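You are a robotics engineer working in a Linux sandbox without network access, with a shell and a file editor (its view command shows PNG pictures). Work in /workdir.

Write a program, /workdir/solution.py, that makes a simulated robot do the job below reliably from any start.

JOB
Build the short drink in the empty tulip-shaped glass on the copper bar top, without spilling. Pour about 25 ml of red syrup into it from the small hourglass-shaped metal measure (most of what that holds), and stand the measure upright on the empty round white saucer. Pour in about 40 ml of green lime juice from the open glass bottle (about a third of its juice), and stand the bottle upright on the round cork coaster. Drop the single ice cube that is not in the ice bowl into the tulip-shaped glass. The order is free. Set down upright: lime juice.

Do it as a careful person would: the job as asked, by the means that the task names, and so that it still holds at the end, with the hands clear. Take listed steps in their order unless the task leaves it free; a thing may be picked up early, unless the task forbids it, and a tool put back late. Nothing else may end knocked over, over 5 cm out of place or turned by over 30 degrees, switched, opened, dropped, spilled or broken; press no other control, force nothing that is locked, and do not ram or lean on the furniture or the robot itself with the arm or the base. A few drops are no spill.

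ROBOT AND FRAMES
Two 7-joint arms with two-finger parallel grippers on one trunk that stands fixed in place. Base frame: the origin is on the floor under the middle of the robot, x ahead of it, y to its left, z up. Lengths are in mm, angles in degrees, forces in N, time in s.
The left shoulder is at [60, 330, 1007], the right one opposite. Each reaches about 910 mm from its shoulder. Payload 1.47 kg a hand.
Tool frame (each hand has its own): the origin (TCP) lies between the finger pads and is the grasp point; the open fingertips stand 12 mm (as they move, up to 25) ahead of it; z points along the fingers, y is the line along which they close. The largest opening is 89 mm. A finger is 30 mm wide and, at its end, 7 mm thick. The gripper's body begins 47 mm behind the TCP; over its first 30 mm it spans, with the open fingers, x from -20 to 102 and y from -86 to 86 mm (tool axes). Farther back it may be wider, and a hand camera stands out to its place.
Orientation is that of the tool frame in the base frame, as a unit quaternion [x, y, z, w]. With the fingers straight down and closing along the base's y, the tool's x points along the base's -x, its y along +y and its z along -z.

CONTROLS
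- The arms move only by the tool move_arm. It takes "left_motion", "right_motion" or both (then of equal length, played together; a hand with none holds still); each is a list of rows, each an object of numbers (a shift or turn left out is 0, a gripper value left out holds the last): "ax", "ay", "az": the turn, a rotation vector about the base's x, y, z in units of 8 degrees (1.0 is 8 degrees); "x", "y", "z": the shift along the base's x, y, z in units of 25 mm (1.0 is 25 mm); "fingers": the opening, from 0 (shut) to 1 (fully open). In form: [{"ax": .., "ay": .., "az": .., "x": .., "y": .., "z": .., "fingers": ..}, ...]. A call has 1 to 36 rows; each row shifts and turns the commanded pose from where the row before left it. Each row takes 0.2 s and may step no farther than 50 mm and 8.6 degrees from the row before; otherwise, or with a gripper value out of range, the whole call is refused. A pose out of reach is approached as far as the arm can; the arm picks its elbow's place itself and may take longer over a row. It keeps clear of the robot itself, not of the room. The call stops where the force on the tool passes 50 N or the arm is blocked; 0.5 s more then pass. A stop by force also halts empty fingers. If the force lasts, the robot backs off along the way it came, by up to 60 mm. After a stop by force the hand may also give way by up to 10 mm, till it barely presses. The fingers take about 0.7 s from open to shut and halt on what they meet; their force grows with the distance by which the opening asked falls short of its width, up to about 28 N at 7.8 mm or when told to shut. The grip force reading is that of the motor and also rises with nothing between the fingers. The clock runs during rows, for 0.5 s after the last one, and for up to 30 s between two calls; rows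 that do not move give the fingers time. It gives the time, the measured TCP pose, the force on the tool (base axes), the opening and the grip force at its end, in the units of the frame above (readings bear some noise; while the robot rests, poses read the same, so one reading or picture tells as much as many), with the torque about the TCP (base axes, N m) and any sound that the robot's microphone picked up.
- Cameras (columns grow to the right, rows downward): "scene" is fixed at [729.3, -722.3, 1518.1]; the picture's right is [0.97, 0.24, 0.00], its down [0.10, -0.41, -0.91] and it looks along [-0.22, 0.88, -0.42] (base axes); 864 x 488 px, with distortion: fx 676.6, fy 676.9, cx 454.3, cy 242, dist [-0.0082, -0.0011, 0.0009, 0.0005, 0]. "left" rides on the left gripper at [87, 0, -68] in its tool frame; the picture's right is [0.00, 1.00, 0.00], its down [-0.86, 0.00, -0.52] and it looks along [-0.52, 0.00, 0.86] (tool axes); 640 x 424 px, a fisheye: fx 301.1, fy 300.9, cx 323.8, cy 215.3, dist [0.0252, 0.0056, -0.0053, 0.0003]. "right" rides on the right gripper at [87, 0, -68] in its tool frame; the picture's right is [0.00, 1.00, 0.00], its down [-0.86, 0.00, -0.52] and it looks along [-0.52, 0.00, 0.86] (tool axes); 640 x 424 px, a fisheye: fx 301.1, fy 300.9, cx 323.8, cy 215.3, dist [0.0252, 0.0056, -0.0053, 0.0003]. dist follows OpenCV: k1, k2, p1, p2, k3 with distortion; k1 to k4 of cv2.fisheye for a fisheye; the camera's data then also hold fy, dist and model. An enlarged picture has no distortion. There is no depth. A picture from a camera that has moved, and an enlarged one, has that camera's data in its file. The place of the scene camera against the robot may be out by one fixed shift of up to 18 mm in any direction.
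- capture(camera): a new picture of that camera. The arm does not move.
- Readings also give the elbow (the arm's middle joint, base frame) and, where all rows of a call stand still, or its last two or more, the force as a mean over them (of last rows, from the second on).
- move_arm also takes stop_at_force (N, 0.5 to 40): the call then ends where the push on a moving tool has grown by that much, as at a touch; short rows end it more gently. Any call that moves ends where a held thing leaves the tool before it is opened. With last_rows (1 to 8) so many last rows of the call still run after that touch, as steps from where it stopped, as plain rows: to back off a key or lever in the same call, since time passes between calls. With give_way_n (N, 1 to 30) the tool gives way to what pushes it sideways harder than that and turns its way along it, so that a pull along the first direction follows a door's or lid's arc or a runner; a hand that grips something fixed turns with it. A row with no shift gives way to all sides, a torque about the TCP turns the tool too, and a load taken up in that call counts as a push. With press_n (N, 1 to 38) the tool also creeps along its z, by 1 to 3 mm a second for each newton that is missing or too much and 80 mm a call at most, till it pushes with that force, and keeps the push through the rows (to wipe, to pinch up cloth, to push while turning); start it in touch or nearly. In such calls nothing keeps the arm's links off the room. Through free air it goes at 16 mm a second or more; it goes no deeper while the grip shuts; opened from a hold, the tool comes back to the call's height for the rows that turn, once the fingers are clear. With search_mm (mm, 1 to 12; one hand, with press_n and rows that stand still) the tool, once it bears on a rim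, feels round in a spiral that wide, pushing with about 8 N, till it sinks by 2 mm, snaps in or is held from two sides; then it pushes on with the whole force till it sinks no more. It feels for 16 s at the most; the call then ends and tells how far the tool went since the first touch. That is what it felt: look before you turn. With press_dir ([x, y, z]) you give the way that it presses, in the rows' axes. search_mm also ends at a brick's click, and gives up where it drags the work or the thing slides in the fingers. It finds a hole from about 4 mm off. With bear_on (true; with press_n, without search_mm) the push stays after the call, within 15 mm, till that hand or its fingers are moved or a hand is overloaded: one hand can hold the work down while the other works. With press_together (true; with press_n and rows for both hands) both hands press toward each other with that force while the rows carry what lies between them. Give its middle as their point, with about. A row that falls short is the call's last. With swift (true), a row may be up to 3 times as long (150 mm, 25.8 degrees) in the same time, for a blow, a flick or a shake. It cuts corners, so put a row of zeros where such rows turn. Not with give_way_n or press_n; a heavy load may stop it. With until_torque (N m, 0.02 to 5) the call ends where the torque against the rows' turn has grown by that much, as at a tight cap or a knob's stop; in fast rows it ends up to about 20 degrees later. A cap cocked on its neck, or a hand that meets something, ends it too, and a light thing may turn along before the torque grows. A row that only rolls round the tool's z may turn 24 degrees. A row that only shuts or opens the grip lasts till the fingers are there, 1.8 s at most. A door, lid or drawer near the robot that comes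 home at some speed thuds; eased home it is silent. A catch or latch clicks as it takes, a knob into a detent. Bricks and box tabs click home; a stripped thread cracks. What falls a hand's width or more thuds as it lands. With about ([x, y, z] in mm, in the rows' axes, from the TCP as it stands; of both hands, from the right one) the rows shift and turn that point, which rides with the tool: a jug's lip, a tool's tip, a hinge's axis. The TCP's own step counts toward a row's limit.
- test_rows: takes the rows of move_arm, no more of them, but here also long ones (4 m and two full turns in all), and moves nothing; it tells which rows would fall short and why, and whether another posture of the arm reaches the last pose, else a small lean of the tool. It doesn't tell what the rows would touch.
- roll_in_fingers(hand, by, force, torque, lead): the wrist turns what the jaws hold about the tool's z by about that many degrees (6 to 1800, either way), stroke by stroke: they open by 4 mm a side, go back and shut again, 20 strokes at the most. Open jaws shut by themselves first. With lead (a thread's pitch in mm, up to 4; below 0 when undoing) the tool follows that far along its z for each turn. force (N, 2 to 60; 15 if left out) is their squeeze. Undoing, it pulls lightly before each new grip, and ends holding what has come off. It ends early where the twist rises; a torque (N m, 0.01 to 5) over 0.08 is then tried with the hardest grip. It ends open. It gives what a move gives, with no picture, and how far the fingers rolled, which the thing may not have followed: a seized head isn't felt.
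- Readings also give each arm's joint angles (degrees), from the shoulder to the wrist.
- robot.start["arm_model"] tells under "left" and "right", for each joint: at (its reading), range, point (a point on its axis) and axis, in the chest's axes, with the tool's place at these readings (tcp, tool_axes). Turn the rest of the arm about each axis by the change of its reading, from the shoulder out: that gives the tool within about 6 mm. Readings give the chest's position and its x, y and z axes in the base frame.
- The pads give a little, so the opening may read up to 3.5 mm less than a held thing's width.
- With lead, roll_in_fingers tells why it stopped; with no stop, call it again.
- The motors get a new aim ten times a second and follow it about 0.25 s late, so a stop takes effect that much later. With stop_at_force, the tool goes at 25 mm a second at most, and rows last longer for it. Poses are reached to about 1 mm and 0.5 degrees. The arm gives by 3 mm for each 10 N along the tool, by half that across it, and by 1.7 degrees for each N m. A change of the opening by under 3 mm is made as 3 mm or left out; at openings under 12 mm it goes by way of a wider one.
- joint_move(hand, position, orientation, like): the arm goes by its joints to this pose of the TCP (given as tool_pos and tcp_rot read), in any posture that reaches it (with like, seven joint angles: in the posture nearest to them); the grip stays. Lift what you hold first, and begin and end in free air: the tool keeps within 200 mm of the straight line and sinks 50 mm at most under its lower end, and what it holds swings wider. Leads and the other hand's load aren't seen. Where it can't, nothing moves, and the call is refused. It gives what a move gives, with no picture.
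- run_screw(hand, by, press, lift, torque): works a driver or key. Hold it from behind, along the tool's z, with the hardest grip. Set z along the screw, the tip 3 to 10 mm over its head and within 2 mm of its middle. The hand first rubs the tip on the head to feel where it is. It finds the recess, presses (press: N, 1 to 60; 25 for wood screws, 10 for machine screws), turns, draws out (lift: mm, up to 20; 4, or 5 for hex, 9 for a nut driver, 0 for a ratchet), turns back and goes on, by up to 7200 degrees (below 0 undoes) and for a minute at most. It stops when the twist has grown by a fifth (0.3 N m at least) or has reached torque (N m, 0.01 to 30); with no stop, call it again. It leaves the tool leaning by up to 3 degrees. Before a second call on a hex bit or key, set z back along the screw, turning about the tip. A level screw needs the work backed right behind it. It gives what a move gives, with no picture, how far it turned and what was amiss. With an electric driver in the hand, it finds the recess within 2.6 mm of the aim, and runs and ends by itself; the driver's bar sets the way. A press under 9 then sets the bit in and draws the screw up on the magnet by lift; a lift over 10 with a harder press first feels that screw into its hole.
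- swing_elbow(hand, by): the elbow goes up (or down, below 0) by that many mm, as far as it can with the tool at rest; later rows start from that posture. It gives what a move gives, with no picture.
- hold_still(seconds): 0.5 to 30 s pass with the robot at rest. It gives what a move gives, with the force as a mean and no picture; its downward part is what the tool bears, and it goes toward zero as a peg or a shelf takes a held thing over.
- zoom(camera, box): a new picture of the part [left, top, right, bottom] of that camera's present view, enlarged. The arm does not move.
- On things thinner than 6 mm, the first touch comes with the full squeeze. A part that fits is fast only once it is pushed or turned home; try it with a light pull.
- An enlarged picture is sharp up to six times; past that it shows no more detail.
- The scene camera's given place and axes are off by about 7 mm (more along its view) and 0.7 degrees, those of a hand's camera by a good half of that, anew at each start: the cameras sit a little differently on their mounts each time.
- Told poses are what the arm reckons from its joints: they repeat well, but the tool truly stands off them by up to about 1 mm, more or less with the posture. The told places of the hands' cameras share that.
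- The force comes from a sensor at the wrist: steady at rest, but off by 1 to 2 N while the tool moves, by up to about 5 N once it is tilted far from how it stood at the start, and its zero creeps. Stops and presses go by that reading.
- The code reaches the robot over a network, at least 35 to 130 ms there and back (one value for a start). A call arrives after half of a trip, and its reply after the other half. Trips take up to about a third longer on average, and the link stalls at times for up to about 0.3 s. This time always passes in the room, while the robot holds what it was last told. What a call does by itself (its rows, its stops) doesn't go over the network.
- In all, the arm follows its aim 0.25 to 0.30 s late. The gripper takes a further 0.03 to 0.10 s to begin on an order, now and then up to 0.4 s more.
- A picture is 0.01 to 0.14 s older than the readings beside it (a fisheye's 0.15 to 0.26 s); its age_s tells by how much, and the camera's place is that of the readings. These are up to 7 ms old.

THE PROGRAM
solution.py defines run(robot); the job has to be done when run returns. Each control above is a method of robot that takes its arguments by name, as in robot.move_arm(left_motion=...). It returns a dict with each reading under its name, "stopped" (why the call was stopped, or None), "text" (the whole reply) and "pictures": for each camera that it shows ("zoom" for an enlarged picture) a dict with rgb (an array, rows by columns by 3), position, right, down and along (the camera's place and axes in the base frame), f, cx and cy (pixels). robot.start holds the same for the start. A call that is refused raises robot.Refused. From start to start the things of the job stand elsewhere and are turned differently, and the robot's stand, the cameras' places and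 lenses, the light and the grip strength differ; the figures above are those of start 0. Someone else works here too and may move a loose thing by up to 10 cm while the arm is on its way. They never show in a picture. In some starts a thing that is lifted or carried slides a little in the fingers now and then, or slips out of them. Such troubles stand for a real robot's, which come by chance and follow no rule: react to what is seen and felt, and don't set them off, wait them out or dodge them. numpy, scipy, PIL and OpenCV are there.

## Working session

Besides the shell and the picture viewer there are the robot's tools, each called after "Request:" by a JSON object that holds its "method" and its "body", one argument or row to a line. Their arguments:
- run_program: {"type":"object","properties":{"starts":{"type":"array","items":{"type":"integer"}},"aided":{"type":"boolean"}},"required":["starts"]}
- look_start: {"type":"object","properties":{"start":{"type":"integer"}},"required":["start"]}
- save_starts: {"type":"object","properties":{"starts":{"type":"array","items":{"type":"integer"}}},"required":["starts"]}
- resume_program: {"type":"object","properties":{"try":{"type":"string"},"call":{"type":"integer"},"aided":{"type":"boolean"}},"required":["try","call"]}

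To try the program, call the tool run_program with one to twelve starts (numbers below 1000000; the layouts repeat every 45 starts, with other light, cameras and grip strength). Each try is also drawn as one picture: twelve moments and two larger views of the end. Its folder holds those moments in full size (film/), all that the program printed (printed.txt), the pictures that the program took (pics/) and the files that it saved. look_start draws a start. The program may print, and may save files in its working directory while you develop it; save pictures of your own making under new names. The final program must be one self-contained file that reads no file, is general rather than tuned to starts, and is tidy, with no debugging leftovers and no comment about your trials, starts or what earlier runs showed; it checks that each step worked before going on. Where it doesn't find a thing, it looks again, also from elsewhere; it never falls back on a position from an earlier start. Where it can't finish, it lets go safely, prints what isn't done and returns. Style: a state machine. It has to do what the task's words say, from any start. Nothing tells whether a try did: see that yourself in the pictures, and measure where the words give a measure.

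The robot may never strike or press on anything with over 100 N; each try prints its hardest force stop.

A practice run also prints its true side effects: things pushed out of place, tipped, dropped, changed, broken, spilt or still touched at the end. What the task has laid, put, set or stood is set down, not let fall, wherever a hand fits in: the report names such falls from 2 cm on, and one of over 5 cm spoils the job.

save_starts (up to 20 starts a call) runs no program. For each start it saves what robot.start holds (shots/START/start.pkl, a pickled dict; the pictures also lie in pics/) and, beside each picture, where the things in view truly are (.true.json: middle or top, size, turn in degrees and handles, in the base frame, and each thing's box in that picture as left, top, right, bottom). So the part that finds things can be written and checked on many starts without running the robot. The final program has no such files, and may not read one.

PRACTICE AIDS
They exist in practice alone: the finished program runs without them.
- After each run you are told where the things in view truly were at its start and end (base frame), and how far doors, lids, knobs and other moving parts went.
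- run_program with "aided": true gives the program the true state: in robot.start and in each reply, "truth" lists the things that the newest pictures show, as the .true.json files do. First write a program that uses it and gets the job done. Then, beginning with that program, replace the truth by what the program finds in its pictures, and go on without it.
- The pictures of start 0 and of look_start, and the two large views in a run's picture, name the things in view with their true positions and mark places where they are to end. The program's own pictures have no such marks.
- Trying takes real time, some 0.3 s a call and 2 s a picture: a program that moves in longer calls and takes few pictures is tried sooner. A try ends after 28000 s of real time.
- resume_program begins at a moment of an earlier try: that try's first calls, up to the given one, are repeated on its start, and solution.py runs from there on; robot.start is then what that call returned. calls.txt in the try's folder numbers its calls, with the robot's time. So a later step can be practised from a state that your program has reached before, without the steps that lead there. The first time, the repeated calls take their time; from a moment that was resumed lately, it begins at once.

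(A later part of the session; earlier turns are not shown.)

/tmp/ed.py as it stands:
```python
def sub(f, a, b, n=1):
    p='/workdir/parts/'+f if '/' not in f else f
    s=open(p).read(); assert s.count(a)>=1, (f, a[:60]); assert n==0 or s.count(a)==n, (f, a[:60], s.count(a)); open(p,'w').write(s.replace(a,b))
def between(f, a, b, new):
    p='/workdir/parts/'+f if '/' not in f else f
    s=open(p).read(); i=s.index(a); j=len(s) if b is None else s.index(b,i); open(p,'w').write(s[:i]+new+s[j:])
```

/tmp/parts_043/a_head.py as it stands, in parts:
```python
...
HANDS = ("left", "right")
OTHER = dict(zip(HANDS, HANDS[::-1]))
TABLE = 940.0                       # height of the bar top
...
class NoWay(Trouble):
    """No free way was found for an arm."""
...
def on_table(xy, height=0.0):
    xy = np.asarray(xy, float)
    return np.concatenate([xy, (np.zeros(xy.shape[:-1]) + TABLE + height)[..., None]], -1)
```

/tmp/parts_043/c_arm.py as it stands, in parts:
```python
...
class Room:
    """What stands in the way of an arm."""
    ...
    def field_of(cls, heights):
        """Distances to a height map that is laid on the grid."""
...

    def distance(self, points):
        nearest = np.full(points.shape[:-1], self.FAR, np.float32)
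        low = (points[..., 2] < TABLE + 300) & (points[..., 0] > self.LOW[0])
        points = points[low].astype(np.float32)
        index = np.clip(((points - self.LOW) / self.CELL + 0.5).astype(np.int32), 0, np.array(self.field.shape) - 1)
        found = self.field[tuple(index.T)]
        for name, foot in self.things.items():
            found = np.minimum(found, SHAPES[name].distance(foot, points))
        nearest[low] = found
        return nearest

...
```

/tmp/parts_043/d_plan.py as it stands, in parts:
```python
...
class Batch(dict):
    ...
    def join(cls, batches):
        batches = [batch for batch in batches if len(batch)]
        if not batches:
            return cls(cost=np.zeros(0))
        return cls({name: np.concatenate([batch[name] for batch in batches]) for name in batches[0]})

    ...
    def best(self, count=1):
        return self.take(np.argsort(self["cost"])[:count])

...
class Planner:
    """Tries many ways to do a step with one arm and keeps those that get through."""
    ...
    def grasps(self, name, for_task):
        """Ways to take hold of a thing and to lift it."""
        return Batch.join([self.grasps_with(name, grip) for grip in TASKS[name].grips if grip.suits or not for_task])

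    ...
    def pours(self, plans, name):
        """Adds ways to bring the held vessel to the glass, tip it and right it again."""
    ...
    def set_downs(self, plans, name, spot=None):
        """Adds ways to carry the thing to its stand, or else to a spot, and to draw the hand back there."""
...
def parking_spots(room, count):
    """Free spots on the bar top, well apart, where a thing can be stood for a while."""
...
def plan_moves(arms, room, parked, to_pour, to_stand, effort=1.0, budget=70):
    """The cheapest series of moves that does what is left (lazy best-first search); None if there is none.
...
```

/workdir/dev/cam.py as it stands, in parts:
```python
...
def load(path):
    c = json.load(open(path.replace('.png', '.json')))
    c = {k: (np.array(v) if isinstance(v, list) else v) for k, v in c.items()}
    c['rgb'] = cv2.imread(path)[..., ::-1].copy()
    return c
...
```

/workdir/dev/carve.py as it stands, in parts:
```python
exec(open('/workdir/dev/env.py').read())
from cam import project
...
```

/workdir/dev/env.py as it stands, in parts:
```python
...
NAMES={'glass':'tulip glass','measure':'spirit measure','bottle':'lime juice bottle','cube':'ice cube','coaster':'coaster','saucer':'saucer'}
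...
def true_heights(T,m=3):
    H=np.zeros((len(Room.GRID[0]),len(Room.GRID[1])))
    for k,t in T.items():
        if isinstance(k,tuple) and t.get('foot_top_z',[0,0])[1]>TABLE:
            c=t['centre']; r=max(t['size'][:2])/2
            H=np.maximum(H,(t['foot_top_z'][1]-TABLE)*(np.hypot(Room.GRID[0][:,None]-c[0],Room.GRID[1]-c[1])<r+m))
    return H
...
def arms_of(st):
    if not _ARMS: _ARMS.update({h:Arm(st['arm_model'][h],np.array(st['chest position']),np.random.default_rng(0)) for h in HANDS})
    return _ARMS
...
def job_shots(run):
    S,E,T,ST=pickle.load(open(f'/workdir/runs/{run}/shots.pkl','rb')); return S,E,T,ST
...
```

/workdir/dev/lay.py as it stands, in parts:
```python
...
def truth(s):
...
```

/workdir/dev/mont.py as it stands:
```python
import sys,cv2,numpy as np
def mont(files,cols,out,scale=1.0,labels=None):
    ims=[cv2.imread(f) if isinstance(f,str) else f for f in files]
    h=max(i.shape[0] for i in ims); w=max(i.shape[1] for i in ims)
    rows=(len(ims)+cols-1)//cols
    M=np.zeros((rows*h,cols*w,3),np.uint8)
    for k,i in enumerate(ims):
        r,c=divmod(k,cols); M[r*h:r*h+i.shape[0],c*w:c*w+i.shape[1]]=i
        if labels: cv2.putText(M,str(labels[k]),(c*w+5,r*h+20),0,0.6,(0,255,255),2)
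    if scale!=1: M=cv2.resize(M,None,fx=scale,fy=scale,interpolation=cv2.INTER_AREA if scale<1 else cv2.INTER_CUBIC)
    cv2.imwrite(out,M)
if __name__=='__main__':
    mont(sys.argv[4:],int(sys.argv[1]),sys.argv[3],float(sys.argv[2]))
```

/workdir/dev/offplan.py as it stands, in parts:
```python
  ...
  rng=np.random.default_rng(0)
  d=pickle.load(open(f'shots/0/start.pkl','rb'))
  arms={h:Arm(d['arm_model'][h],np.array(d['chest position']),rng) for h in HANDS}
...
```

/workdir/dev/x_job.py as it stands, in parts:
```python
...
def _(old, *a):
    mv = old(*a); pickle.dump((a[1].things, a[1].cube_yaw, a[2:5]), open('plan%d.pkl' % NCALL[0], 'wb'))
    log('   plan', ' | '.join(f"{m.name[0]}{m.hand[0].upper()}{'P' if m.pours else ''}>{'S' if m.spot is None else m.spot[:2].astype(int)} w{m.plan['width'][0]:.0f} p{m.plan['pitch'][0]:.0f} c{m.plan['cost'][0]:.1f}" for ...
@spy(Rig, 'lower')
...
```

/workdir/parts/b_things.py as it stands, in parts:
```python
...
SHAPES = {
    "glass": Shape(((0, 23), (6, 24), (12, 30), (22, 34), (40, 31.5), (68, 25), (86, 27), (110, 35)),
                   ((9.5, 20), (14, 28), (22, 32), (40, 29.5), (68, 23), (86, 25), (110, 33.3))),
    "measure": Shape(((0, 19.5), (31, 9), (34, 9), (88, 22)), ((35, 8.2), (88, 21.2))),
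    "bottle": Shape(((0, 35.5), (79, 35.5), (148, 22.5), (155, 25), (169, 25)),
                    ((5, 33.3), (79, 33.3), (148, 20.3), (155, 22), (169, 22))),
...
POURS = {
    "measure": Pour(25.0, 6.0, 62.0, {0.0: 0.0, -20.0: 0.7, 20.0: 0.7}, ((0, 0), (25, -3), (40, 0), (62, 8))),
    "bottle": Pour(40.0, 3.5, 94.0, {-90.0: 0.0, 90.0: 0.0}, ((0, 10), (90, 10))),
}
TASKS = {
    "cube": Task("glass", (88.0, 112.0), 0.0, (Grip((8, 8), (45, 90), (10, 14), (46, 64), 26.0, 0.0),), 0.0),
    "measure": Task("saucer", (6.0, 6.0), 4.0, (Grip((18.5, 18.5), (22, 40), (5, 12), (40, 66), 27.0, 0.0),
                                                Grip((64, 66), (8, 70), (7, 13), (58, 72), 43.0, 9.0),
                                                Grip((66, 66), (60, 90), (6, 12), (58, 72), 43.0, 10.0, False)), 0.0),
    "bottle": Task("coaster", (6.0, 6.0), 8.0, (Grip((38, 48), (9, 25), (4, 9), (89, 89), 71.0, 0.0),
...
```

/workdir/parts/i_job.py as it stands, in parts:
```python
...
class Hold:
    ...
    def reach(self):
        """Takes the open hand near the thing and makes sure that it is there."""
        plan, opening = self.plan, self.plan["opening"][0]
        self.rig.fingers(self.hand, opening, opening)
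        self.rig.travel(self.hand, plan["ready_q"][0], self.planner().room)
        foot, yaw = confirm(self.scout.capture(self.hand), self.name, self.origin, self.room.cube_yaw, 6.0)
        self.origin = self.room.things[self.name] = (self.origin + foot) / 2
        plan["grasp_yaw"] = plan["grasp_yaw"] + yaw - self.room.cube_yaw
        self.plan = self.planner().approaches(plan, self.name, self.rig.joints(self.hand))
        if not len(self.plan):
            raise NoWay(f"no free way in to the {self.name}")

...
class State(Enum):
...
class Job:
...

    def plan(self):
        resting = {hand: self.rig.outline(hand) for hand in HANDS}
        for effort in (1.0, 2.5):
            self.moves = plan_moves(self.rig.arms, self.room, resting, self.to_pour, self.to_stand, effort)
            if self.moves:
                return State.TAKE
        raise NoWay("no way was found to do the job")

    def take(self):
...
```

View /workdir/view/a.png

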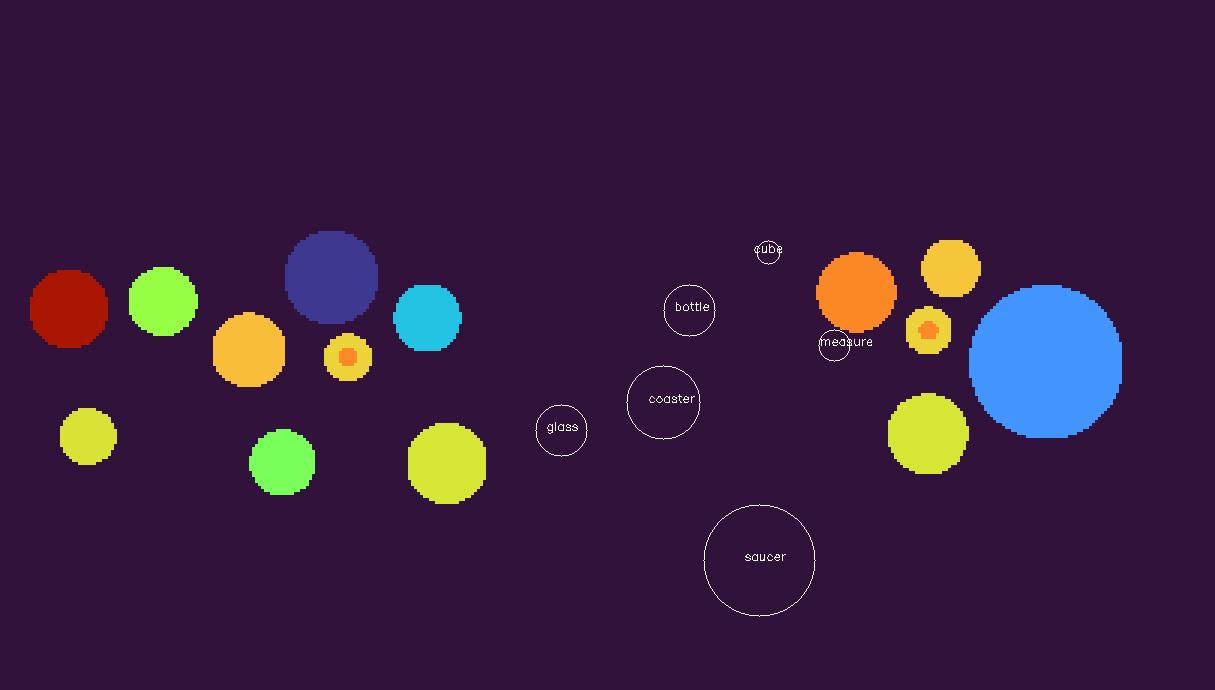

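Request:
{"method": "run_program", "body": {
  "starts": [32,26,27,28,29,35],
  "aided": true
}}

```text
start 32: the program ran to its end; ended at 237 s after 185 calls; force stops 0; side effects: none; picture: runs/044_start32/film.png
truly, at the start (base frame, mm): spirit measure middle [661.0, 313.0, 984.0], turned -64.0 degrees; tulip glass middle [774.0, -52.0, 995.0], turned -37.0 degrees; saucer middle [947.0, 213.0, 950.0], turned 145.0 degrees; lime juice bottle middle [614.0, 119.0, 1025.0], turned 139.0 degrees; coaster middle [736.0, 84.0, 943.0], turned -77.0 degrees; ice cube middle [536.0, 224.0, 952.0], turned -15.0 degrees; mint sprig middle [588.0, 340.0, 1106.0], turned 64.0 degrees
truly, at the end (base frame, mm): spirit measure middle [661.0, 313.0, 984.0], turned -64.0 degrees; tulip glass middle [774.0, -52.0, 995.0], turned -37.0 degrees; saucer middle [947.0, 213.0, 950.0], turned 145.0 degrees; lime juice bottle middle [614.0, 119.0, 1025.0], turned 139.0 degrees; coaster middle [736.0, 84.0, 943.0], turned -77.0 degrees; ice cube middle [536.0, 224.0, 952.0], turned -15.0 degrees; bottle cap middle [556.0, 466.0, 1106.0], turned 100.0 degrees; tea carafe middle [610.0, -710.0, 1065.0], turned 90.0 degrees; nozzle cap middle [639.0, 436.0, 1113.0], turned 90.0 degrees; steel straw middle [585.0, -830.0, 1043.0], turned 108.0 degrees; steel straw middle [590.0, -837.0, 1043.0], turned -38.0 degrees; shaker top middle [600.0, -585.0, 1004.0], turned 90.0 degrees; steel straw middle [565.0, -860.0, 1044.0], turned -144.0 degrees; glass bottle middle [556.0, 466.0, 1025.0], turned 100.0 degrees; straw pot middle [575.0, -845.0, 1002.0], turned 90.0 degrees; mint sprig middle [588.0, 340.0, 1106.0], turned 64.0 degrees
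Setback in state PLAN: no way was found to do the job.
Setback in state PLAN: no way was found to do the job.
Not done: pouring from the measure, pouring from the bottle, getting the cube to the glass, getting the measure to the saucer, getting the bottle to the coaster.

start 26: the program ran to its end; ended at 405 s after 242 calls; force stops 0; side effects: none; picture: runs/044_start26/film.png
truly, at the start (base frame, mm): spirit measure middle [542.0, 168.0, 984.0], turned 25.0 degrees; tulip glass middle [628.0, -2.0, 995.0], turned -116.0 degrees; saucer middle [822.0, 166.0, 950.0], turned 158.0 degrees; lime juice bottle middle [412.0, -22.0, 1025.0], turned -45.0 degrees; coaster middle [801.0, -41.0, 943.0], turned -118.0 degrees; ice cube middle [474.0, 88.0, 952.0], turned -69.0 degrees; mint sprig middle [438.0, 340.0, 1106.0], turned 64.0 degrees; nozzle cap middle [525.0, -338.0, 1113.0], turned 90.0 degrees; juice cup middle [472.0, -232.0, 975.0], turned 90.0 degrees; long mocktail middle [438.0, 340.0, 1018.0], turned 90.0 degrees; bottle cap middle [406.0, 466.0, 1106.0], turned 100.0 degrees; hibiscus syrup bottle middle [525.0, -338.0, 1021.0], turned 90.0 degrees; cocktail strainer middle [418.0, -321.0, 947.0], turned 90.0 degrees; tin lid middle [666.0, -206.0, 1085.0], turned 118.0 degrees; nozzle cap middle [489.0, 436.0, 1113.0], turned 90.0 degrees
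truly, at the end (base frame, mm): spirit measure middle [823.0, 167.0, 990.0], turned 22.0 degrees; tulip glass middle [628.0, -2.0, 995.0], turned -116.0 degrees; saucer middle [822.0, 166.0, 950.0], turned 158.0 degrees; lime juice bottle middle [805.0, -40.0, 1030.0], turned -28.0 degrees; coaster middle [800.0, -41.0, 943.0], turned -118.0 degrees; bottle cap middle [406.0, 466.0, 1106.0], turned 100.0 degrees; tea carafe middle [460.0, -710.0, 1065.0], turned 90.0 degrees; nozzle cap middle [489.0, 436.0, 1113.0], turned 90.0 degrees; shaker top middle [450.0, -585.0, 1004.0], turned 90.0 degrees; steel straw middle [435.0, -830.0, 1043.0], turned 108.0 degrees; steel straw middle [440.0, -838.0, 1043.0], turned -38.0 degrees; tin lid middle [627.0, 435.0, 1085.0], turned 59.0 degrees; steel straw middle [415.0, -860.0, 1044.0], turned -144.0 degrees; highball glass middle [630.0, -685.0, 1018.0], turned 90.0 degrees; shaker tin middle [515.0, -470.0, 1027.0], turned 90.0 degrees; nozzle cap middle [525.0, -338.0, 1113.0], turned 90.0 degrees

start 27: the program ran to its end; ended at 436 s after 251 calls; force stops 0; side effects: none; picture: runs/044_start27/film.png
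truly, at the start (base frame, mm): spirit measure middle [726.0, 275.0, 984.0], turned 0.0 degrees; tulip glass middle [544.0, 136.0, 995.0], turned 141.0 degrees; saucer middle [860.0, 83.0, 950.0], turned 111.0 degrees; lime juice bottle middle [433.0, -20.0, 1025.0], turned 100.0 degrees; coaster middle [641.0, 4.0, 943.0], turned 137.0 degrees; ice cube middle [452.0, 108.0, 952.0], turned -105.0 degrees; mint sprig middle [438.0, 390.0, 1106.0], turned 64.0 degrees; long mocktail middle [438.0, 390.0, 1018.0], turned 90.0 degrees; bottle cap middle [406.0, 516.0, 1106.0], turned 100.0 degrees; nozzle cap middle [489.0, 486.0, 1113.0], turned 90.0 degrees; nozzle cap middle [525.0, -288.0, 1113.0], turned 90.0 degrees; juice cup middle [472.0, -182.0, 975.0], turned 90.0 degrees; glass bottle middle [406.0, 516.0, 1025.0], turned 100.0 degrees; tea syrup bottle middle [489.0, 486.0, 1021.0], turned 90.0 degrees; hibiscus syrup bottle middle [525.0, -288.0, 1021.0], turned 90.0 degrees; cocktail strainer middle [418.0, -271.0, 947.0], turned 90.0 degrees
truly, at the end (base frame, mm): spirit measure middle [856.0, 82.0, 990.0], turned -48.0 degrees; tulip glass middle [544.0, 136.0, 995.0], turned 141.0 degrees; saucer middle [860.0, 83.0, 950.0], turned 111.0 degrees; lime juice bottle middle [644.0, 5.0, 1030.0], turned 119.0 degrees; coaster middle [641.0, 4.0, 943.0], turned 137.0 degrees; bottle cap middle [406.0, 516.0, 1106.0], turned 100.0 degrees; nozzle cap middle [489.0, 486.0, 1113.0], turned 90.0 degrees; tea carafe middle [460.0, -660.0, 1065.0], turned 90.0 degrees; tin lid middle [627.0, 485.0, 1085.0], turned 59.0 degrees; steel straw middle [435.0, -780.0, 1043.0], turned 108.0 degrees; steel straw middle [440.0, -788.0, 1043.0], turned -38.0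 degrees; steel straw middle [415.0, -810.0, 1044.0], turned -144.0 degrees; mint sprig middle [438.0, 390.0, 1106.0], turned 64.0 degrees; shaker top middle [450.0, -535.0, 1004.0], turned 90.0 degrees; highball glass middle [630.0, -635.0, 1018.0], turned 90.0 degrees; tea syrup bottle middle [489.0, 486.0, 1021.0], turned 90.0 degrees

start 28: the program ran to its end; ended at 216 s after 182 calls; force stops 0; side effects: none; picture: runs/044_start28/film.png
truly, at the start (base frame, mm): spirit measure middle [703.0, 310.0, 984.0], turned -152.0 degrees; tulip glass middle [431.0, -18.0, 995.0], turned 27.0 degrees; saucer middle [875.0, 149.0, 950.0], turned -180.0 degrees; lime juice bottle middle [566.0, 317.0, 1025.0], turned 74.0 degrees; coaster middle [583.0, 45.0, 943.0], turned 177.0 degrees; ice cube middle [501.0, -108.0, 952.0], turned -147.0 degrees; mint sprig middle [438.0, 390.0, 1106.0], turned 64.0 degrees; nozzle cap middle [525.0, -288.0, 1113.0], turned 90.0 degrees; long mocktail middle [438.0, 390.0, 1018.0], turned 90.0 degrees; bottle cap middle [406.0, 516.0, 1106.0], turned 100.0 degrees; juice cup middle [472.0, -182.0, 975.0], turned 90.0 degrees; nozzle cap middle [489.0, 486.0, 1113.0], turned 90.0 degrees; hibiscus syrup bottle middle [525.0, -288.0, 1021.0], turned 90.0 degrees; cocktail strainer middle [418.0, -271.0, 947.0], turned 90.0 degrees; glass bottle middle [406.0, 516.0, 1025.0], turned 100.0 degrees; tea syrup bottle middle [489.0, 486.0, 1021.0], turned 90.0 degrees
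truly, at the end (base frame, mm): spirit measure middle [703.0, 310.0, 984.0], turned -152.0 degrees; tulip glass middle [431.0, -18.0, 995.0], turned 27.0 degrees; saucer middle [875.0, 149.0, 950.0], turned -180.0 degrees; lime juice bottle middle [566.0, 317.0, 1025.0], turned 74.0 degrees; coaster middle [583.0, 45.0, 943.0], turned 177.0 degrees; ice cube middle [501.0, -108.0, 952.0], turned -147.0 degrees; bottle cap middle [406.0, 516.0, 1106.0], turned 100.0 degrees; nozzle cap middle [489.0, 486.0, 1113.0], turned 90.0 degrees; tea carafe middle [460.0, -660.0, 1065.0], turned 90.0 degrees; tin lid middle [627.0, 485.0, 1085.0], turned 59.0 degrees; steel straw middle [435.0, -780.0, 1043.0], turned 108.0 degrees; steel straw middle [440.0, -788.0, 1043.0], turned -38.0 degrees; steel straw middle [415.0, -810.0, 1044.0], turned -144.0 degrees; mint sprig middle [438.0, 390.0, 1106.0], turned 64.0 degrees; shaker top middle [450.0, -535.0, 1004.0], turned 90.0 degrees; highball glass middle [630.0, -635.0, 1018.0], turned 90.0 degrees
Setback in state PLAN: no way was found to do the job.
Setback in state PLAN: no way was found to do the job.
Not done: pouring from the measure, pouring from the bottle, getting the cube to the glass, getting the measure to the saucer, getting the bottle to the coaster.

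start 29: the program ran to its end; ended at 426 s after 244 calls; force stops 0; side effects: none; picture: runs/044_start29/film.png
truly, at the start (base frame, mm): spirit measure middle [382.0, 141.0, 984.0], turned -33.0 degrees; tulip glass middle [457.0, -48.0, 995.0], turned 167.0 degrees; saucer middle [715.0, 280.0, 950.0], turned -123.0 degrees; lime juice bottle middle [518.0, 259.0, 1025.0], turned 41.0 degrees; coaster middle [686.0, 10.0, 943.0], turned -66.0 degrees; ice cube middle [503.0, 103.0, 952.0], turned -158.0 degrees; mint sprig middle [438.0, 390.0, 1106.0], turned 64.0 degrees; nozzle cap middle [525.0, -288.0, 1113.0], turned 90.0 degrees; bottle cap middle [406.0, 516.0, 1106.0], turned 100.0 degrees; juice cup middle [472.0, -182.0, 975.0], turned 90.0 degrees; long mocktail middle [438.0, 390.0, 1018.0], turned 90.0 degrees; nozzle cap middle [489.0, 486.0, 1113.0], turned 90.0 degrees; hibiscus syrup bottle middle [525.0, -288.0, 1021.0], turned 90.0 degrees; tin lid middle [666.0, -156.0, 1085.0], turned 118.0 degrees; cocktail strainer middle [418.0, -271.0, 947.0], turned 90.0 degrees; glass bottle middle [406.0, 516.0, 1025.0], turned 100.0 degrees
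truly, at the end (base frame, mm): spirit measure middle [712.0, 276.0, 990.0], turned -23.0 degrees; tulip glass middle [457.0, -48.0, 995.0], turned 167.0 degrees; saucer middle [715.0, 280.0, 950.0], turned -123.0 degrees; lime juice bottle middle [689.0, 9.0, 1030.0], turned -32.0 degrees; coaster middle [686.0, 10.0, 943.0], turned -66.0 degrees; ice cube middle [455.0, -54.0, 977.0], turned -148.0 degrees; bottle cap middle [406.0, 516.0, 1106.0], turned 100.0 degrees; nozzle cap middle [489.0, 486.0, 1113.0], turned 90.0 degrees; tea carafe middle [460.0, -660.0, 1065.0], turned 90.0 degrees; tin lid middle [627.0, 485.0, 1085.0], turned 59.0 degrees; steel straw middle [435.0, -780.0, 1043.0], turned 108.0 degrees; mint sprig middle [438.0, 390.0, 1106.0], turned 64.0 degrees; shaker top middle [450.0, -535.0, 1004.0], turned 90.0 degrees; highball glass middle [630.0, -635.0, 1018.0], turned 90.0 degrees; tea syrup bottle middle [489.0, 486.0, 1021.0], turned 90.0 degrees; glass bottle middle [406.0, 516.0, 1025.0], turned 100.0 degrees

start 35: the program ran to its end; ended at 467 s after 258 calls; force stops 0; side effects: none; picture: runs/044_start35/film.png
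truly, at the start (base frame, mm): spirit measure middle [662.0, 215.0, 984.0], turned -162.0 degrees; tulip glass middle [727.0, -77.0, 995.0], turned 109.0 degrees; saucer middle [952.0, 175.0, 950.0], turned -24.0 degrees; lime juice bottle middle [539.0, 109.0, 1025.0], turned 174.0 degrees; coaster middle [692.0, 68.0, 943.0], turned 160.0 degrees; ice cube middle [571.0, -138.0, 952.0], turned -118.0 degrees; bottle cap middle [556.0, 466.0, 1106.0], turned 100.0 degrees; glass bottle middle [556.0, 466.0, 1025.0], turned 100.0 degrees; nozzle cap middle [675.0, -338.0, 1113.0], turned 90.0 degrees; juice cup middle [622.0, -232.0, 975.0], turned 90.0 degrees; mint sprig middle [588.0, 340.0, 1106.0], turned 64.0 degrees; cocktail strainer middle [568.0, -321.0, 947.0], turned 90.0 degrees; nozzle cap middle [639.0, 436.0, 1113.0], turned 90.0 degrees; hibiscus syrup bottle middle [675.0, -338.0, 1021.0], turned 90.0 degrees
truly, at the end (base frame, mm): spirit measure middle [948.0, 176.0, 990.0], turned 171.0 degrees; tulip glass middle [727.0, -77.0, 995.0], turned 109.0 degrees; saucer middle [952.0, 175.0, 950.0], turned -24.0 degrees; lime juice bottle middle [694.0, 68.0, 1030.0], turned 112.0 degrees; coaster middle [692.0, 68.0, 943.0], turned 160.0 degrees; bottle cap middle [556.0, 466.0, 1106.0], turned 100.0 degrees; tea carafe middle [610.0, -710.0, 1065.0], turned 90.0 degrees; nozzle cap middle [639.0, 436.0, 1113.0], turned 90.0 degrees; steel straw middle [585.0, -830.0, 1043.0], turned 108.0 degrees; steel straw middle [590.0, -837.0, 1043.0], turned -38.0 degrees; shaker top middle [600.0, -585.0, 1004.0], turned 90.0 degrees; steel straw middle [565.0, -860.0, 1044.0], turned -144.0 degrees; glass bottle middle [556.0, 466.0, 1025.0],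 turned 100.0 degrees; straw pot middle [575.0, -845.0, 1002.0], turned 90.0 degrees; mint sprig middle [588.0, 340.0, 1106.0], turned 64.0 degrees; lime middle [645.0, 591.0, 968.0], turned 93.0 degrees
```

```bash
cd /workdir && export OMP_NUM_THREADS=1 OPENBLAS_NUM_THREADS=1 && cut -c1-160 runs/044_start28/log.txt | head -40; for s in 26 27 29 35; do echo == $s; grep -E "plan|level|TROUBLE|sunk|top ch|MOVED|drift|END|step" runs/044_start$s/log.txt | cut -c1-170; done; cat > /tmp/rm.py <<'E'
exec(open('/workdir/dev/env.py').read())
ims=[];labs=[]
for run in sys.argv[1:]:
  S,E,T,ST=job_shots(run)
  for f in sorted(glob.glob(f'/workdir/runs/{run}/heights*.npy'),key=lambda f:int(f.split('heights')[1][:-4])):
    H=np.load(f).astype(np.float32); things=pickle.load(open(f.replace('heights','plan').replace('npy','pkl'),'rb'))[0]; k=4
    im=cv2.resize(cv2.applyColorMap((H/265*255).astype(np.uint8),cv2.COLORMAP_TURBO),None,fx=k,fy=k,interpolation=cv2.INTER_NEAREST)
    for n,t in T.items():
        if isinstance(n,tuple) and t.get('foot_top_z',[0,0])[1]>TABLE+20 and n[0]!='ice cube':
            c=(np.array(t['centre'][:2])-Room.LOW[:2]+2)/4*k; cv2.circle(im,(int(c[1]),int(c[0])),int(max(t['size'][:2])/8*k),(255,255,255),1)
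    for n,t in things.items():
        c=(t[:2]-Room.LOW[:2]+2)/4*k; cv2.circle(im,(int(c[1]),int(c[0])),int(SHAPES[n].radius/4*k),(0,255,255),1); cv2.putText(im,n,(int(c[1])-15,int(c[0])),0,0.4,(255,255,255),1)
    ims.append(im[20*k:200*k,130*k:350*k]); labs.append(run)
mont(ims,2,'view/a.png',labels=labs)
E
python3 /tmp/rm.py 044_start28 044_start32
```

```text
   3 #0 t0.0 SURVEY
 152 #95 t97.0    find coaster [583.3  45.9 940. ] err [0.3 0.9]
 155 #95 t97.0    find saucer [874.7 150.6 940. ] err [-0.3  1.6]
 157 #95 t97.0    find glass [430.8 -17.7 940. ] err [-0.2  0.3]
 160 #95 t97.0    find measure [702.3 311.  940. ] err [-0.7  1. ]
 162 #95 t97.0    find bottle [566.1 318.2 940. ] err [0.1 1.2]
 168 #95 t97.0    find cube [ 501.2 -106.6  940. ] err [0.2 1.4]
 284 #95 t97.0 PLAN
 441 #95 t97.0    plan 
 658 #95 t97.0    plan 
 658 #95 t97.0   TROUBLE no way was found to do the job
 658 #95 t97.0 RECOVER
 658 #95 t97.0 SURVEY
 731 #148 t179.7    no aim right [ 345. -290. 1420.]
 779 #182 t215.9    find coaster [583.3  46.  940. ] err [0.3 1. ]
 780 #182 t215.9    find saucer [874.7 150.5 940. ] err [-0.3  1.5]
 781 #182 t215.9    find glass [430.9 -17.3 940. ] err [-0.1  0.7]
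 783 #182 t215.9    find measure [702.3 311.4 940. ] err [-0.7  1.4]
 784 #182 t215.9    find bottle [566.  318.2 940. ] err [-0.   1.2]
 787 #182 t215.9    find cube [ 501.  -106.6  940. ] err [0.  1.4]
 831 #182 t215.9 PLAN
 933 #182 t215.9    plan 
1162 #182 t215.9    plan 
1162 #182 t215.9   TROUBLE no way was found to do the job
1162 #182 t215.9 GIVE_UP
1162 #182 t215.9 RECOVER
1162 #182 t215.9 END {'measure': 25.0, 'bottle': 40.0} {'measure', 'bottle', 'cube'}
== 26
 332 #94 t94.7    plan mLP>S w27 p33 c4.6 | bLP>S w71 p21 c8.7 | cR>S w26 p56 c3.7
 432 #119 t176.9    level 0.0 -> 21.4, rise 29.0 ml, due -4.0
 520 #165 t264.2    sunk 5.7 true 8.2
 545 #171 t277.1    level 21.1 -> 21.1, rise 0.0 ml, due 40.0
 573 #175 t284.6    level 21.1 -> 24.4, rise 10.5 ml, due 29.5
 609 #179 t292.4    level 24.4 -> 29.0, rise 14.2 ml, due 15.3
 642 #183 t300.2    level 29.0 -> 32.2, rise 9.5 ml, due 5.8
 681 #187 t308.1    level 32.2 -> 34.6, rise 7.0 ml, due -1.2
 835 #237 t394.8    top changed 0.64, pale before 0.00 after 0.50
 848 #242 t405.1 END {} set()
== 27
 337 #96 t107.0    plan mLP>S w27 p39 c4.6 | bRP>S w71 p11 c5.8 | cR>S w26 p48 c3.4
 435 #123 t188.2    level 0.0 -> 21.2, rise 28.3 ml, due -3.3
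 527 #169 t282.3    sunk 0.5 true 0.2
 552 #175 t295.9    level 19.9 -> 19.9, rise 0.0 ml, due 40.0
 582 #179 t303.8    level 19.9 -> 26.1, rise 19.5 ml, due 20.5
 617 #183 t311.9    level 26.1 -> 28.6, rise 7.7 ml, due 12.8
 652 #187 t320.1    level 28.6 -> 33.0, rise 13.1 ml, due -0.3
 810 #240 t418.7    top changed 0.46, pale before 0.21 after 0.42
 835 #251 t435.6 END {} set()
== 29
 332 #95 t100.5    plan mLP>S w27 p39 c4.9 | bLP>S w71 p20 c6.0 | cL>S w26 p58 c3.6
 414 #119 t185.4    level 0.0 -> 19.7, rise 23.7 ml, due 1.3
 421 #122 t191.6    step right to [ 16.5 -18.  -41.5  90.7 -21.8  47.5  11.3] got [ 54.7 -37.4 -53.9  87.3 -58.1  63.4  28.7] off 129
 510 #165 t278.5    sunk 3.4 true 3.0
 535 #171 t291.6    level 20.5 -> 20.5, rise 0.0 ml, due 40.0
 551 #175 t299.2    level 20.5 -> 20.5, rise 0.0 ml, due 40.0
 584 #179 t307.1    level 20.5 -> 25.4, rise 15.5 ml, due 24.5
 618 #183 t315.1    level 25.4 -> 30.7, rise 16.2 ml, due 8.3
 658 #187 t323.4    level 30.7 -> 32.0, rise 3.8 ml, due 4.5
 703 #191 t331.6    level 32.0 -> 32.8, rise 2.3 ml, due 2.1
 747 #198 t351.4    drift 20 from [ 56.  14. -35.  97. -45.   2.  55.] thought [ 83.  48. -80. 111. -43. -32.  82.] got [ 82.  44. -76. 113. -38. -30.  73.]
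 869 #238 t415.5    top changed 0.68, pale before 0.08 after 0.50
 879 #244 t426.4 END {} set()
== 35
 398 #95 t103.9    plan mRP>[648 202] w27 p32 c8.4 | bLP>S w71 p17 c5.5 | cR>S w26 p51 c3.8 | mL>S w27 p27 c11.9
 484 #122 t191.2    level 0.0 -> 19.5, rise 23.1 ml, due 1.9
 560 #158 t269.5    sunk -1.2 true -1.2
 584 #164 t282.4    level 20.3 -> 20.3, rise 0.0 ml, due 40.0
 615 #168 t290.1    level 20.3 -> 22.0, rise 5.3 ml, due 34.7
 649 #172 t297.9    level 22.0 -> 27.4, rise 17.0 ml, due 17.7
 688 #176 t305.9    level 27.4 -> 32.4, rise 15.0 ml, due 2.7
 833 #225 t392.2    top changed 0.42, pale before 0.00 after 0.11
 941 #258 t467.0 END {} set()
```

View /workdir/view/a.png

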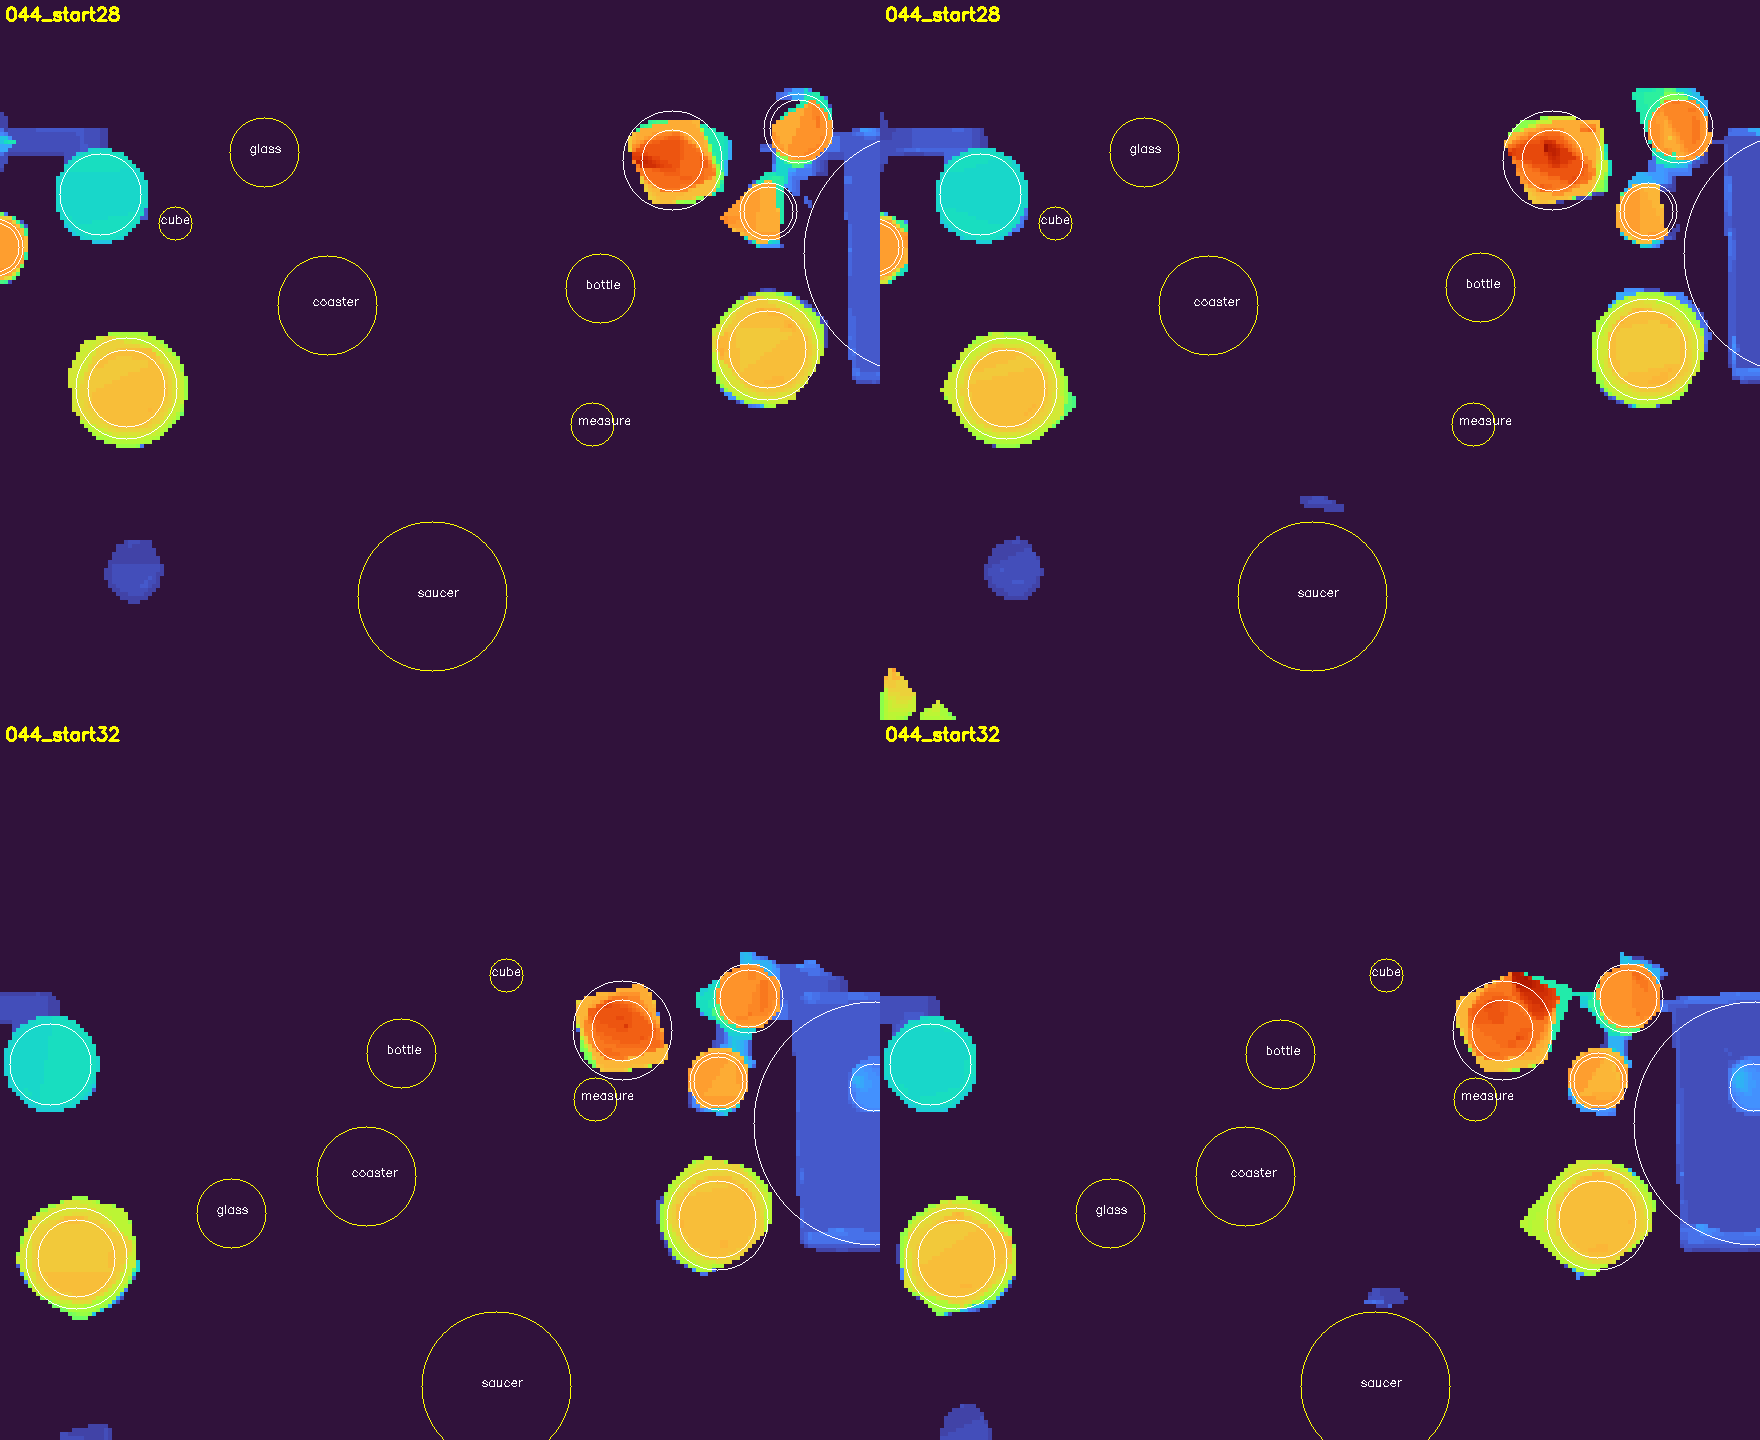

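```bash
cd /workdir && export OMP_NUM_THREADS=1 OPENBLAS_NUM_THREADS=1 && cat > /tmp/rp.py <<'E'
exec(open('/workdir/dev/env.py').read())
def real(run,i=0):
    f=sorted(glob.glob(f'/workdir/runs/{run}/heights*.npy'),key=lambda f:int(f.split('heights')[1][:-4]))[i]
    H=np.load(f).astype(np.float32); things,cy,(parked,tp,ts)=pickle.load(open(f.replace('heights','plan').replace('npy','pkl'),'rb'))
    return Room(Room.field_of(H),things,cy),parked
arms=arms_of(pickle.load(open(f'shots/0/start.pkl','rb')))
def steps(room,parked):
  for name in TASKS:
    for h in HANDS:
      P=Planner(arms[h],replace(room,other=parked[OTHER[h]]),2.0); g=P.grasps(name,True); g2=P.grasps(name,False)
      p=P.pours(g,name) if name in POURS else g
      print(name,h,'grasps',len(g),'any',len(g2),'pours',len(p),'set',len(P.set_downs(p,name)),'direct set',len(P.set_downs(g2,name)),flush=True)
def show(mv): return ' | '.join(f"{m.name[0]}{m.hand[0].upper()}{'P' if m.pours else ''}>{'S' if m.spot is None else m.spot[:2].astype(int)} w{m.plan['width'][0]:.0f} p{m.plan['pitch'][0]:.0f} c{m.plan['cost'][0]:.1f}" for m in mv or [])
if len(sys.argv)>1 and sys.argv[0].endswith('rp.py'):
    room,parked=real(sys.argv[1]); print(room.things,parking_spots(room,6)); steps(room,parked)
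E
python3 /tmp/rp.py 044_start28 > /tmp/o1 & python3 /tmp/rp.py 044_start32 > /tmp/o2; wait; cat /tmp/o1 /tmp/o2
```

```text
{'coaster': array([583.3,  45.9, 940. ]), 'saucer': array([874.7, 150.6, 940. ]), 'glass': array([430.8, -17.7, 940. ]), 'measure': array([702.3, 311. , 940. ]), 'bottle': array([566.1, 318.2, 940. ]), 'cube': array([ 501.2, -106.6,  940. ])} [array([560.8, 183.4, 940. ]), array([560.8, 273.4, 940. ]), array([480.8, 133.4, 940. ]), array([640.8, 323.4, 940. ]), array([470.8, 223.4, 940. ]), array([650.8, 163.4, 940. ])]
cube left grasps 0 any 0 pours 0 set 0 direct set 0
cube right grasps 0 any 0 pours 0 set 0 direct set 0
measure left grasps 677 any 1247 pours 98 set 40 direct set 40
measure right grasps 0 any 0 pours 0 set 0 direct set 0
bottle left grasps 505 any 1052 pours 38 set 36 direct set 40
bottle right grasps 200 any 595 pours 30 set 8 direct set 40
{'coaster': array([734.2,  84.9, 940. ]), 'saucer': array([944.3, 214.1, 940. ]), 'glass': array([771.5, -50.9, 940. ]), 'measure': array([657.9, 313.4, 940. ]), 'bottle': array([611.9, 119.6, 940. ]), 'cube': array([533.8, 224.1, 940. ])} [array([563.8, -80.9, 940. ]), array([563.8,   9.1, 940. ]), array([563.8,  99.1, 940. ]), array([563.8, 189.1, 940. ]), array([653.8, 199.1, 940. ]), array([723.8, 259.1, 940. ])]
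cube left grasps 545 any 556 pours 545 set 14 direct set 11
cube right grasps 528 any 546 pours 528 set 40 direct set 40
measure left grasps 0 any 0 pours 0 set 0 direct set 0
measure right grasps 0 any 0 pours 0 set 0 direct set 0
bottle left grasps 482 any 984 pours 67 set 40 direct set 40
bottle right grasps 573 any 1124 pours 4 set 40 direct set 40
```

```bash
cd /workdir && export OMP_NUM_THREADS=1 OPENBLAS_NUM_THREADS=1 && cat > /tmp/rq.py <<'E'
exec(open('/tmp/rp.py').read())
run,name=sys.argv[1:3]
f=sorted(glob.glob(f'/workdir/runs/{run}/heights*.npy'),key=lambda f:int(f.split('heights')[1][:-4]))[0]; H=np.load(f).astype(np.float32)
room,parked=real(run)
if name=='measure': room=replace(room,things={**room.things,'bottle':on_table([563.,-80.])})
for k,sc in ((0,1),(1,1),(1,.92),(2,.92),(3,.92)):
    r=replace(room,field=Room.field_of(cv2.erode(H,cv2.getStructuringElement(cv2.MORPH_ELLIPSE,(2*k+1,2*k+1)))*sc))
    for h in HANDS:
        P=Planner(arms[h],replace(r,other=parked[OTHER[h]]),2.0); g=P.grasps(name,False)
        print(k,sc,h,len(g),*([] if not len(g) else [{n:g.best()[n][0] for n in ('cost','pitch','opening','width','grasp_yaw')},len(P.set_downs(g,name)),len(P.set_downs(g,name,on_table([563.,100.])))]),flush=True)
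E
python3 /tmp/rq.py 044_start28 cube > /tmp/o1 & python3 /tmp/rq.py 044_start32 measure > /tmp/o2; wait; cat /tmp/o1 /tmp/o2 | sed 's/np.float64//g; s/\(\.[0-9]\)[0-9]*/\1/g'
```

```text
0 1 left 0
0 1 right 0
1 1 left 3 {'cost': (4.0), 'pitch': (79.4), 'opening': (47.6), 'width': (26.0), 'grasp_yaw': (-65.2)} 40 40
1 1 right 22 {'cost': (4.0), 'pitch': (79.2), 'opening': (47.6), 'width': (26.0), 'grasp_yaw': (-65.2)} 40 3
1 0.9 left 7 {'cost': (4.3), 'pitch': (79.9), 'opening': (46.9), 'width': (26.0), 'grasp_yaw': (-155.2)} 40 40
1 0.9 right 25 {'cost': (4.0), 'pitch': (74.5), 'opening': (56.1), 'width': (26.0), 'grasp_yaw': (204.7)} 40 4
2 0.9 left 198 {'cost': (2.3), 'pitch': (81.8), 'opening': (54.7), 'width': (26.0), 'grasp_yaw': (-155.2)} 40 40
2 0.9 right 276 {'cost': (2.5), 'pitch': (83.0), 'opening': (51.6), 'width': (26.0), 'grasp_yaw': (-65.2)} 40 18
3 0.9 left 372 {'cost': (1.8), 'pitch': (80.2), 'opening': (61.0), 'width': (26.0), 'grasp_yaw': (-65.2)} 40 40
3 0.9 right 426 {'cost': (1.8), 'pitch': (85.7), 'opening': (55.5), 'width': (26.0), 'grasp_yaw': (-65.2)} 40 40
0 1 left 0
0 1 right 0
1 1 left 0
1 1 right 0
1 0.9 left 0
1 0.9 right 0
2 0.9 left 10 {'cost': (4.4), 'pitch': (36.8), 'opening': (40.1), 'width': (27.0), 'grasp_yaw': (93.9)} 2 40
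2 0.9 right 0
3 0.9 left 55 {'cost': (3.1), 'pitch': (25.2), 'opening': (43.5), 'width': (27.0), 'grasp_yaw': (90.0)} 6 40
3 0.9 right 11 {'cost': (3.8), 'pitch': (22.3), 'opening': (41.3), 'width': (27.0), 'grasp_yaw': (77.4)} 0 40
```

```bash
cd /workdir && export OMP_NUM_THREADS=1 OPENBLAS_NUM_THREADS=1 && cat > /tmp/e3.py <<'E'
exec(open('/tmp/ed.py').read())
sub('c_arm.py','''    def distance(self, points):
        nearest''','''    def eased(self, by):
        """The room with so much less margin on the clutter that stands close by the things of the job."""
        x, y, z = np.meshgrid(*self.GRID, indexing="ij", sparse=True)
        near = np.any([(x - a) ** 2 + (y - b) ** 2 + (z - c) ** 2 < 160.0 ** 2 for a, b, c in self.things.values()], 0)
        return replace(self, field=self.field + np.float32(by) * (near & (self.field > 0)))

    def distance(self, points):
        nearest''')
sub('i_job.py','''    def plan(self):
        resting''','''    def plan(self):
        """Seeks the moves that do the rest of the job, harder and with less margin while it finds none."""
        resting''')
sub('i_job.py','for effort in (1.0, 2.5):','for effort in (1.0, 2.0, 2.5):')
sub('i_job.py','''                return State.TAKE
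        raise NoWay("no way was''','''                return State.TAKE
            self.room = self.room.eased(4.0)
        raise NoWay("no way was''')
E
python3 /tmp/e3.py && cat > dev/offreal.py <<'E'
args=[int(a) for a in __import__('sys').argv[1:]]
exec(open('/workdir/dev/env.py').read())
from lay import truth
arms=arms_of(pickle.load(open(f'/workdir/shots/0/start.pkl','rb')))
def mint(s): return np.array([t for t in truth(s%45) if t['name']=='mint sprig'][0]['centre'][:2])
MAPS=[f for f in sorted(glob.glob('/workdir/runs/044*/heights9*.npy'))]
def show(mv): return ' | '.join(f"{m.name[0]}{m.hand[0].upper()}{'P' if m.pours else ''}>{'S' if m.spot is None else m.spot[:2].astype(int)} w{m.plan['width'][0]:.0f} p{m.plan['pitch'][0]:.0f} c{m.plan['cost'][0]:.1f}" for m in mv or [])
def real_room(s,k=0):
    f=MAPS[(s+k)%len(MAPS)]; src=int(f.split('start')[1].split('/')[0]); off=(mint(s)-mint(src))/4
    H=np.load(f).astype(np.float32); H=cv2.warpAffine(H,np.array([[1,0,off[1]],[0,1,off[0]]]),H.shape[::-1],flags=cv2.INTER_NEAREST)
    L=truth(s%45); at={k:on_table([t for t in L if t['name']==v][0]['centre'][:2]) for k,v in NAMES.items()}
    parked=pickle.load(open(f.replace('heights','plan').replace('npy','pkl'),'rb'))[2][0]
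    return Room(Room.field_of(H),at,[t for t in L if t['name']=='ice cube'][0]['yaw']),parked
for s in args:
    room,parked=real_room(s); t0=time.time()
    for tier,effort in enumerate((1.,2.,2.5)):
        mv=plan_moves(arms,room,parked,{'measure':25,'bottle':40},set(TASKS),effort)
        if mv: break
        room=room.eased(4.)
    print(f'{s:2d} tier {tier}',show(mv),'%.0fs'%(time.time()-t0),flush=True)
E
(python3 dev/offreal.py 32 $(seq 0 2 30) $(seq 34 2 44) > /tmp/op1.txt 2>&1 & python3 dev/offreal.py $(seq 1 2 43) > /tmp/op2.txt 2>&1; wait); cat /tmp/op1.txt /tmp/op2.txt | sort -n
```

```text
Still running in the background as job /tmp/bash_jobs.1000/196f4f894564 (pid 9580).
```

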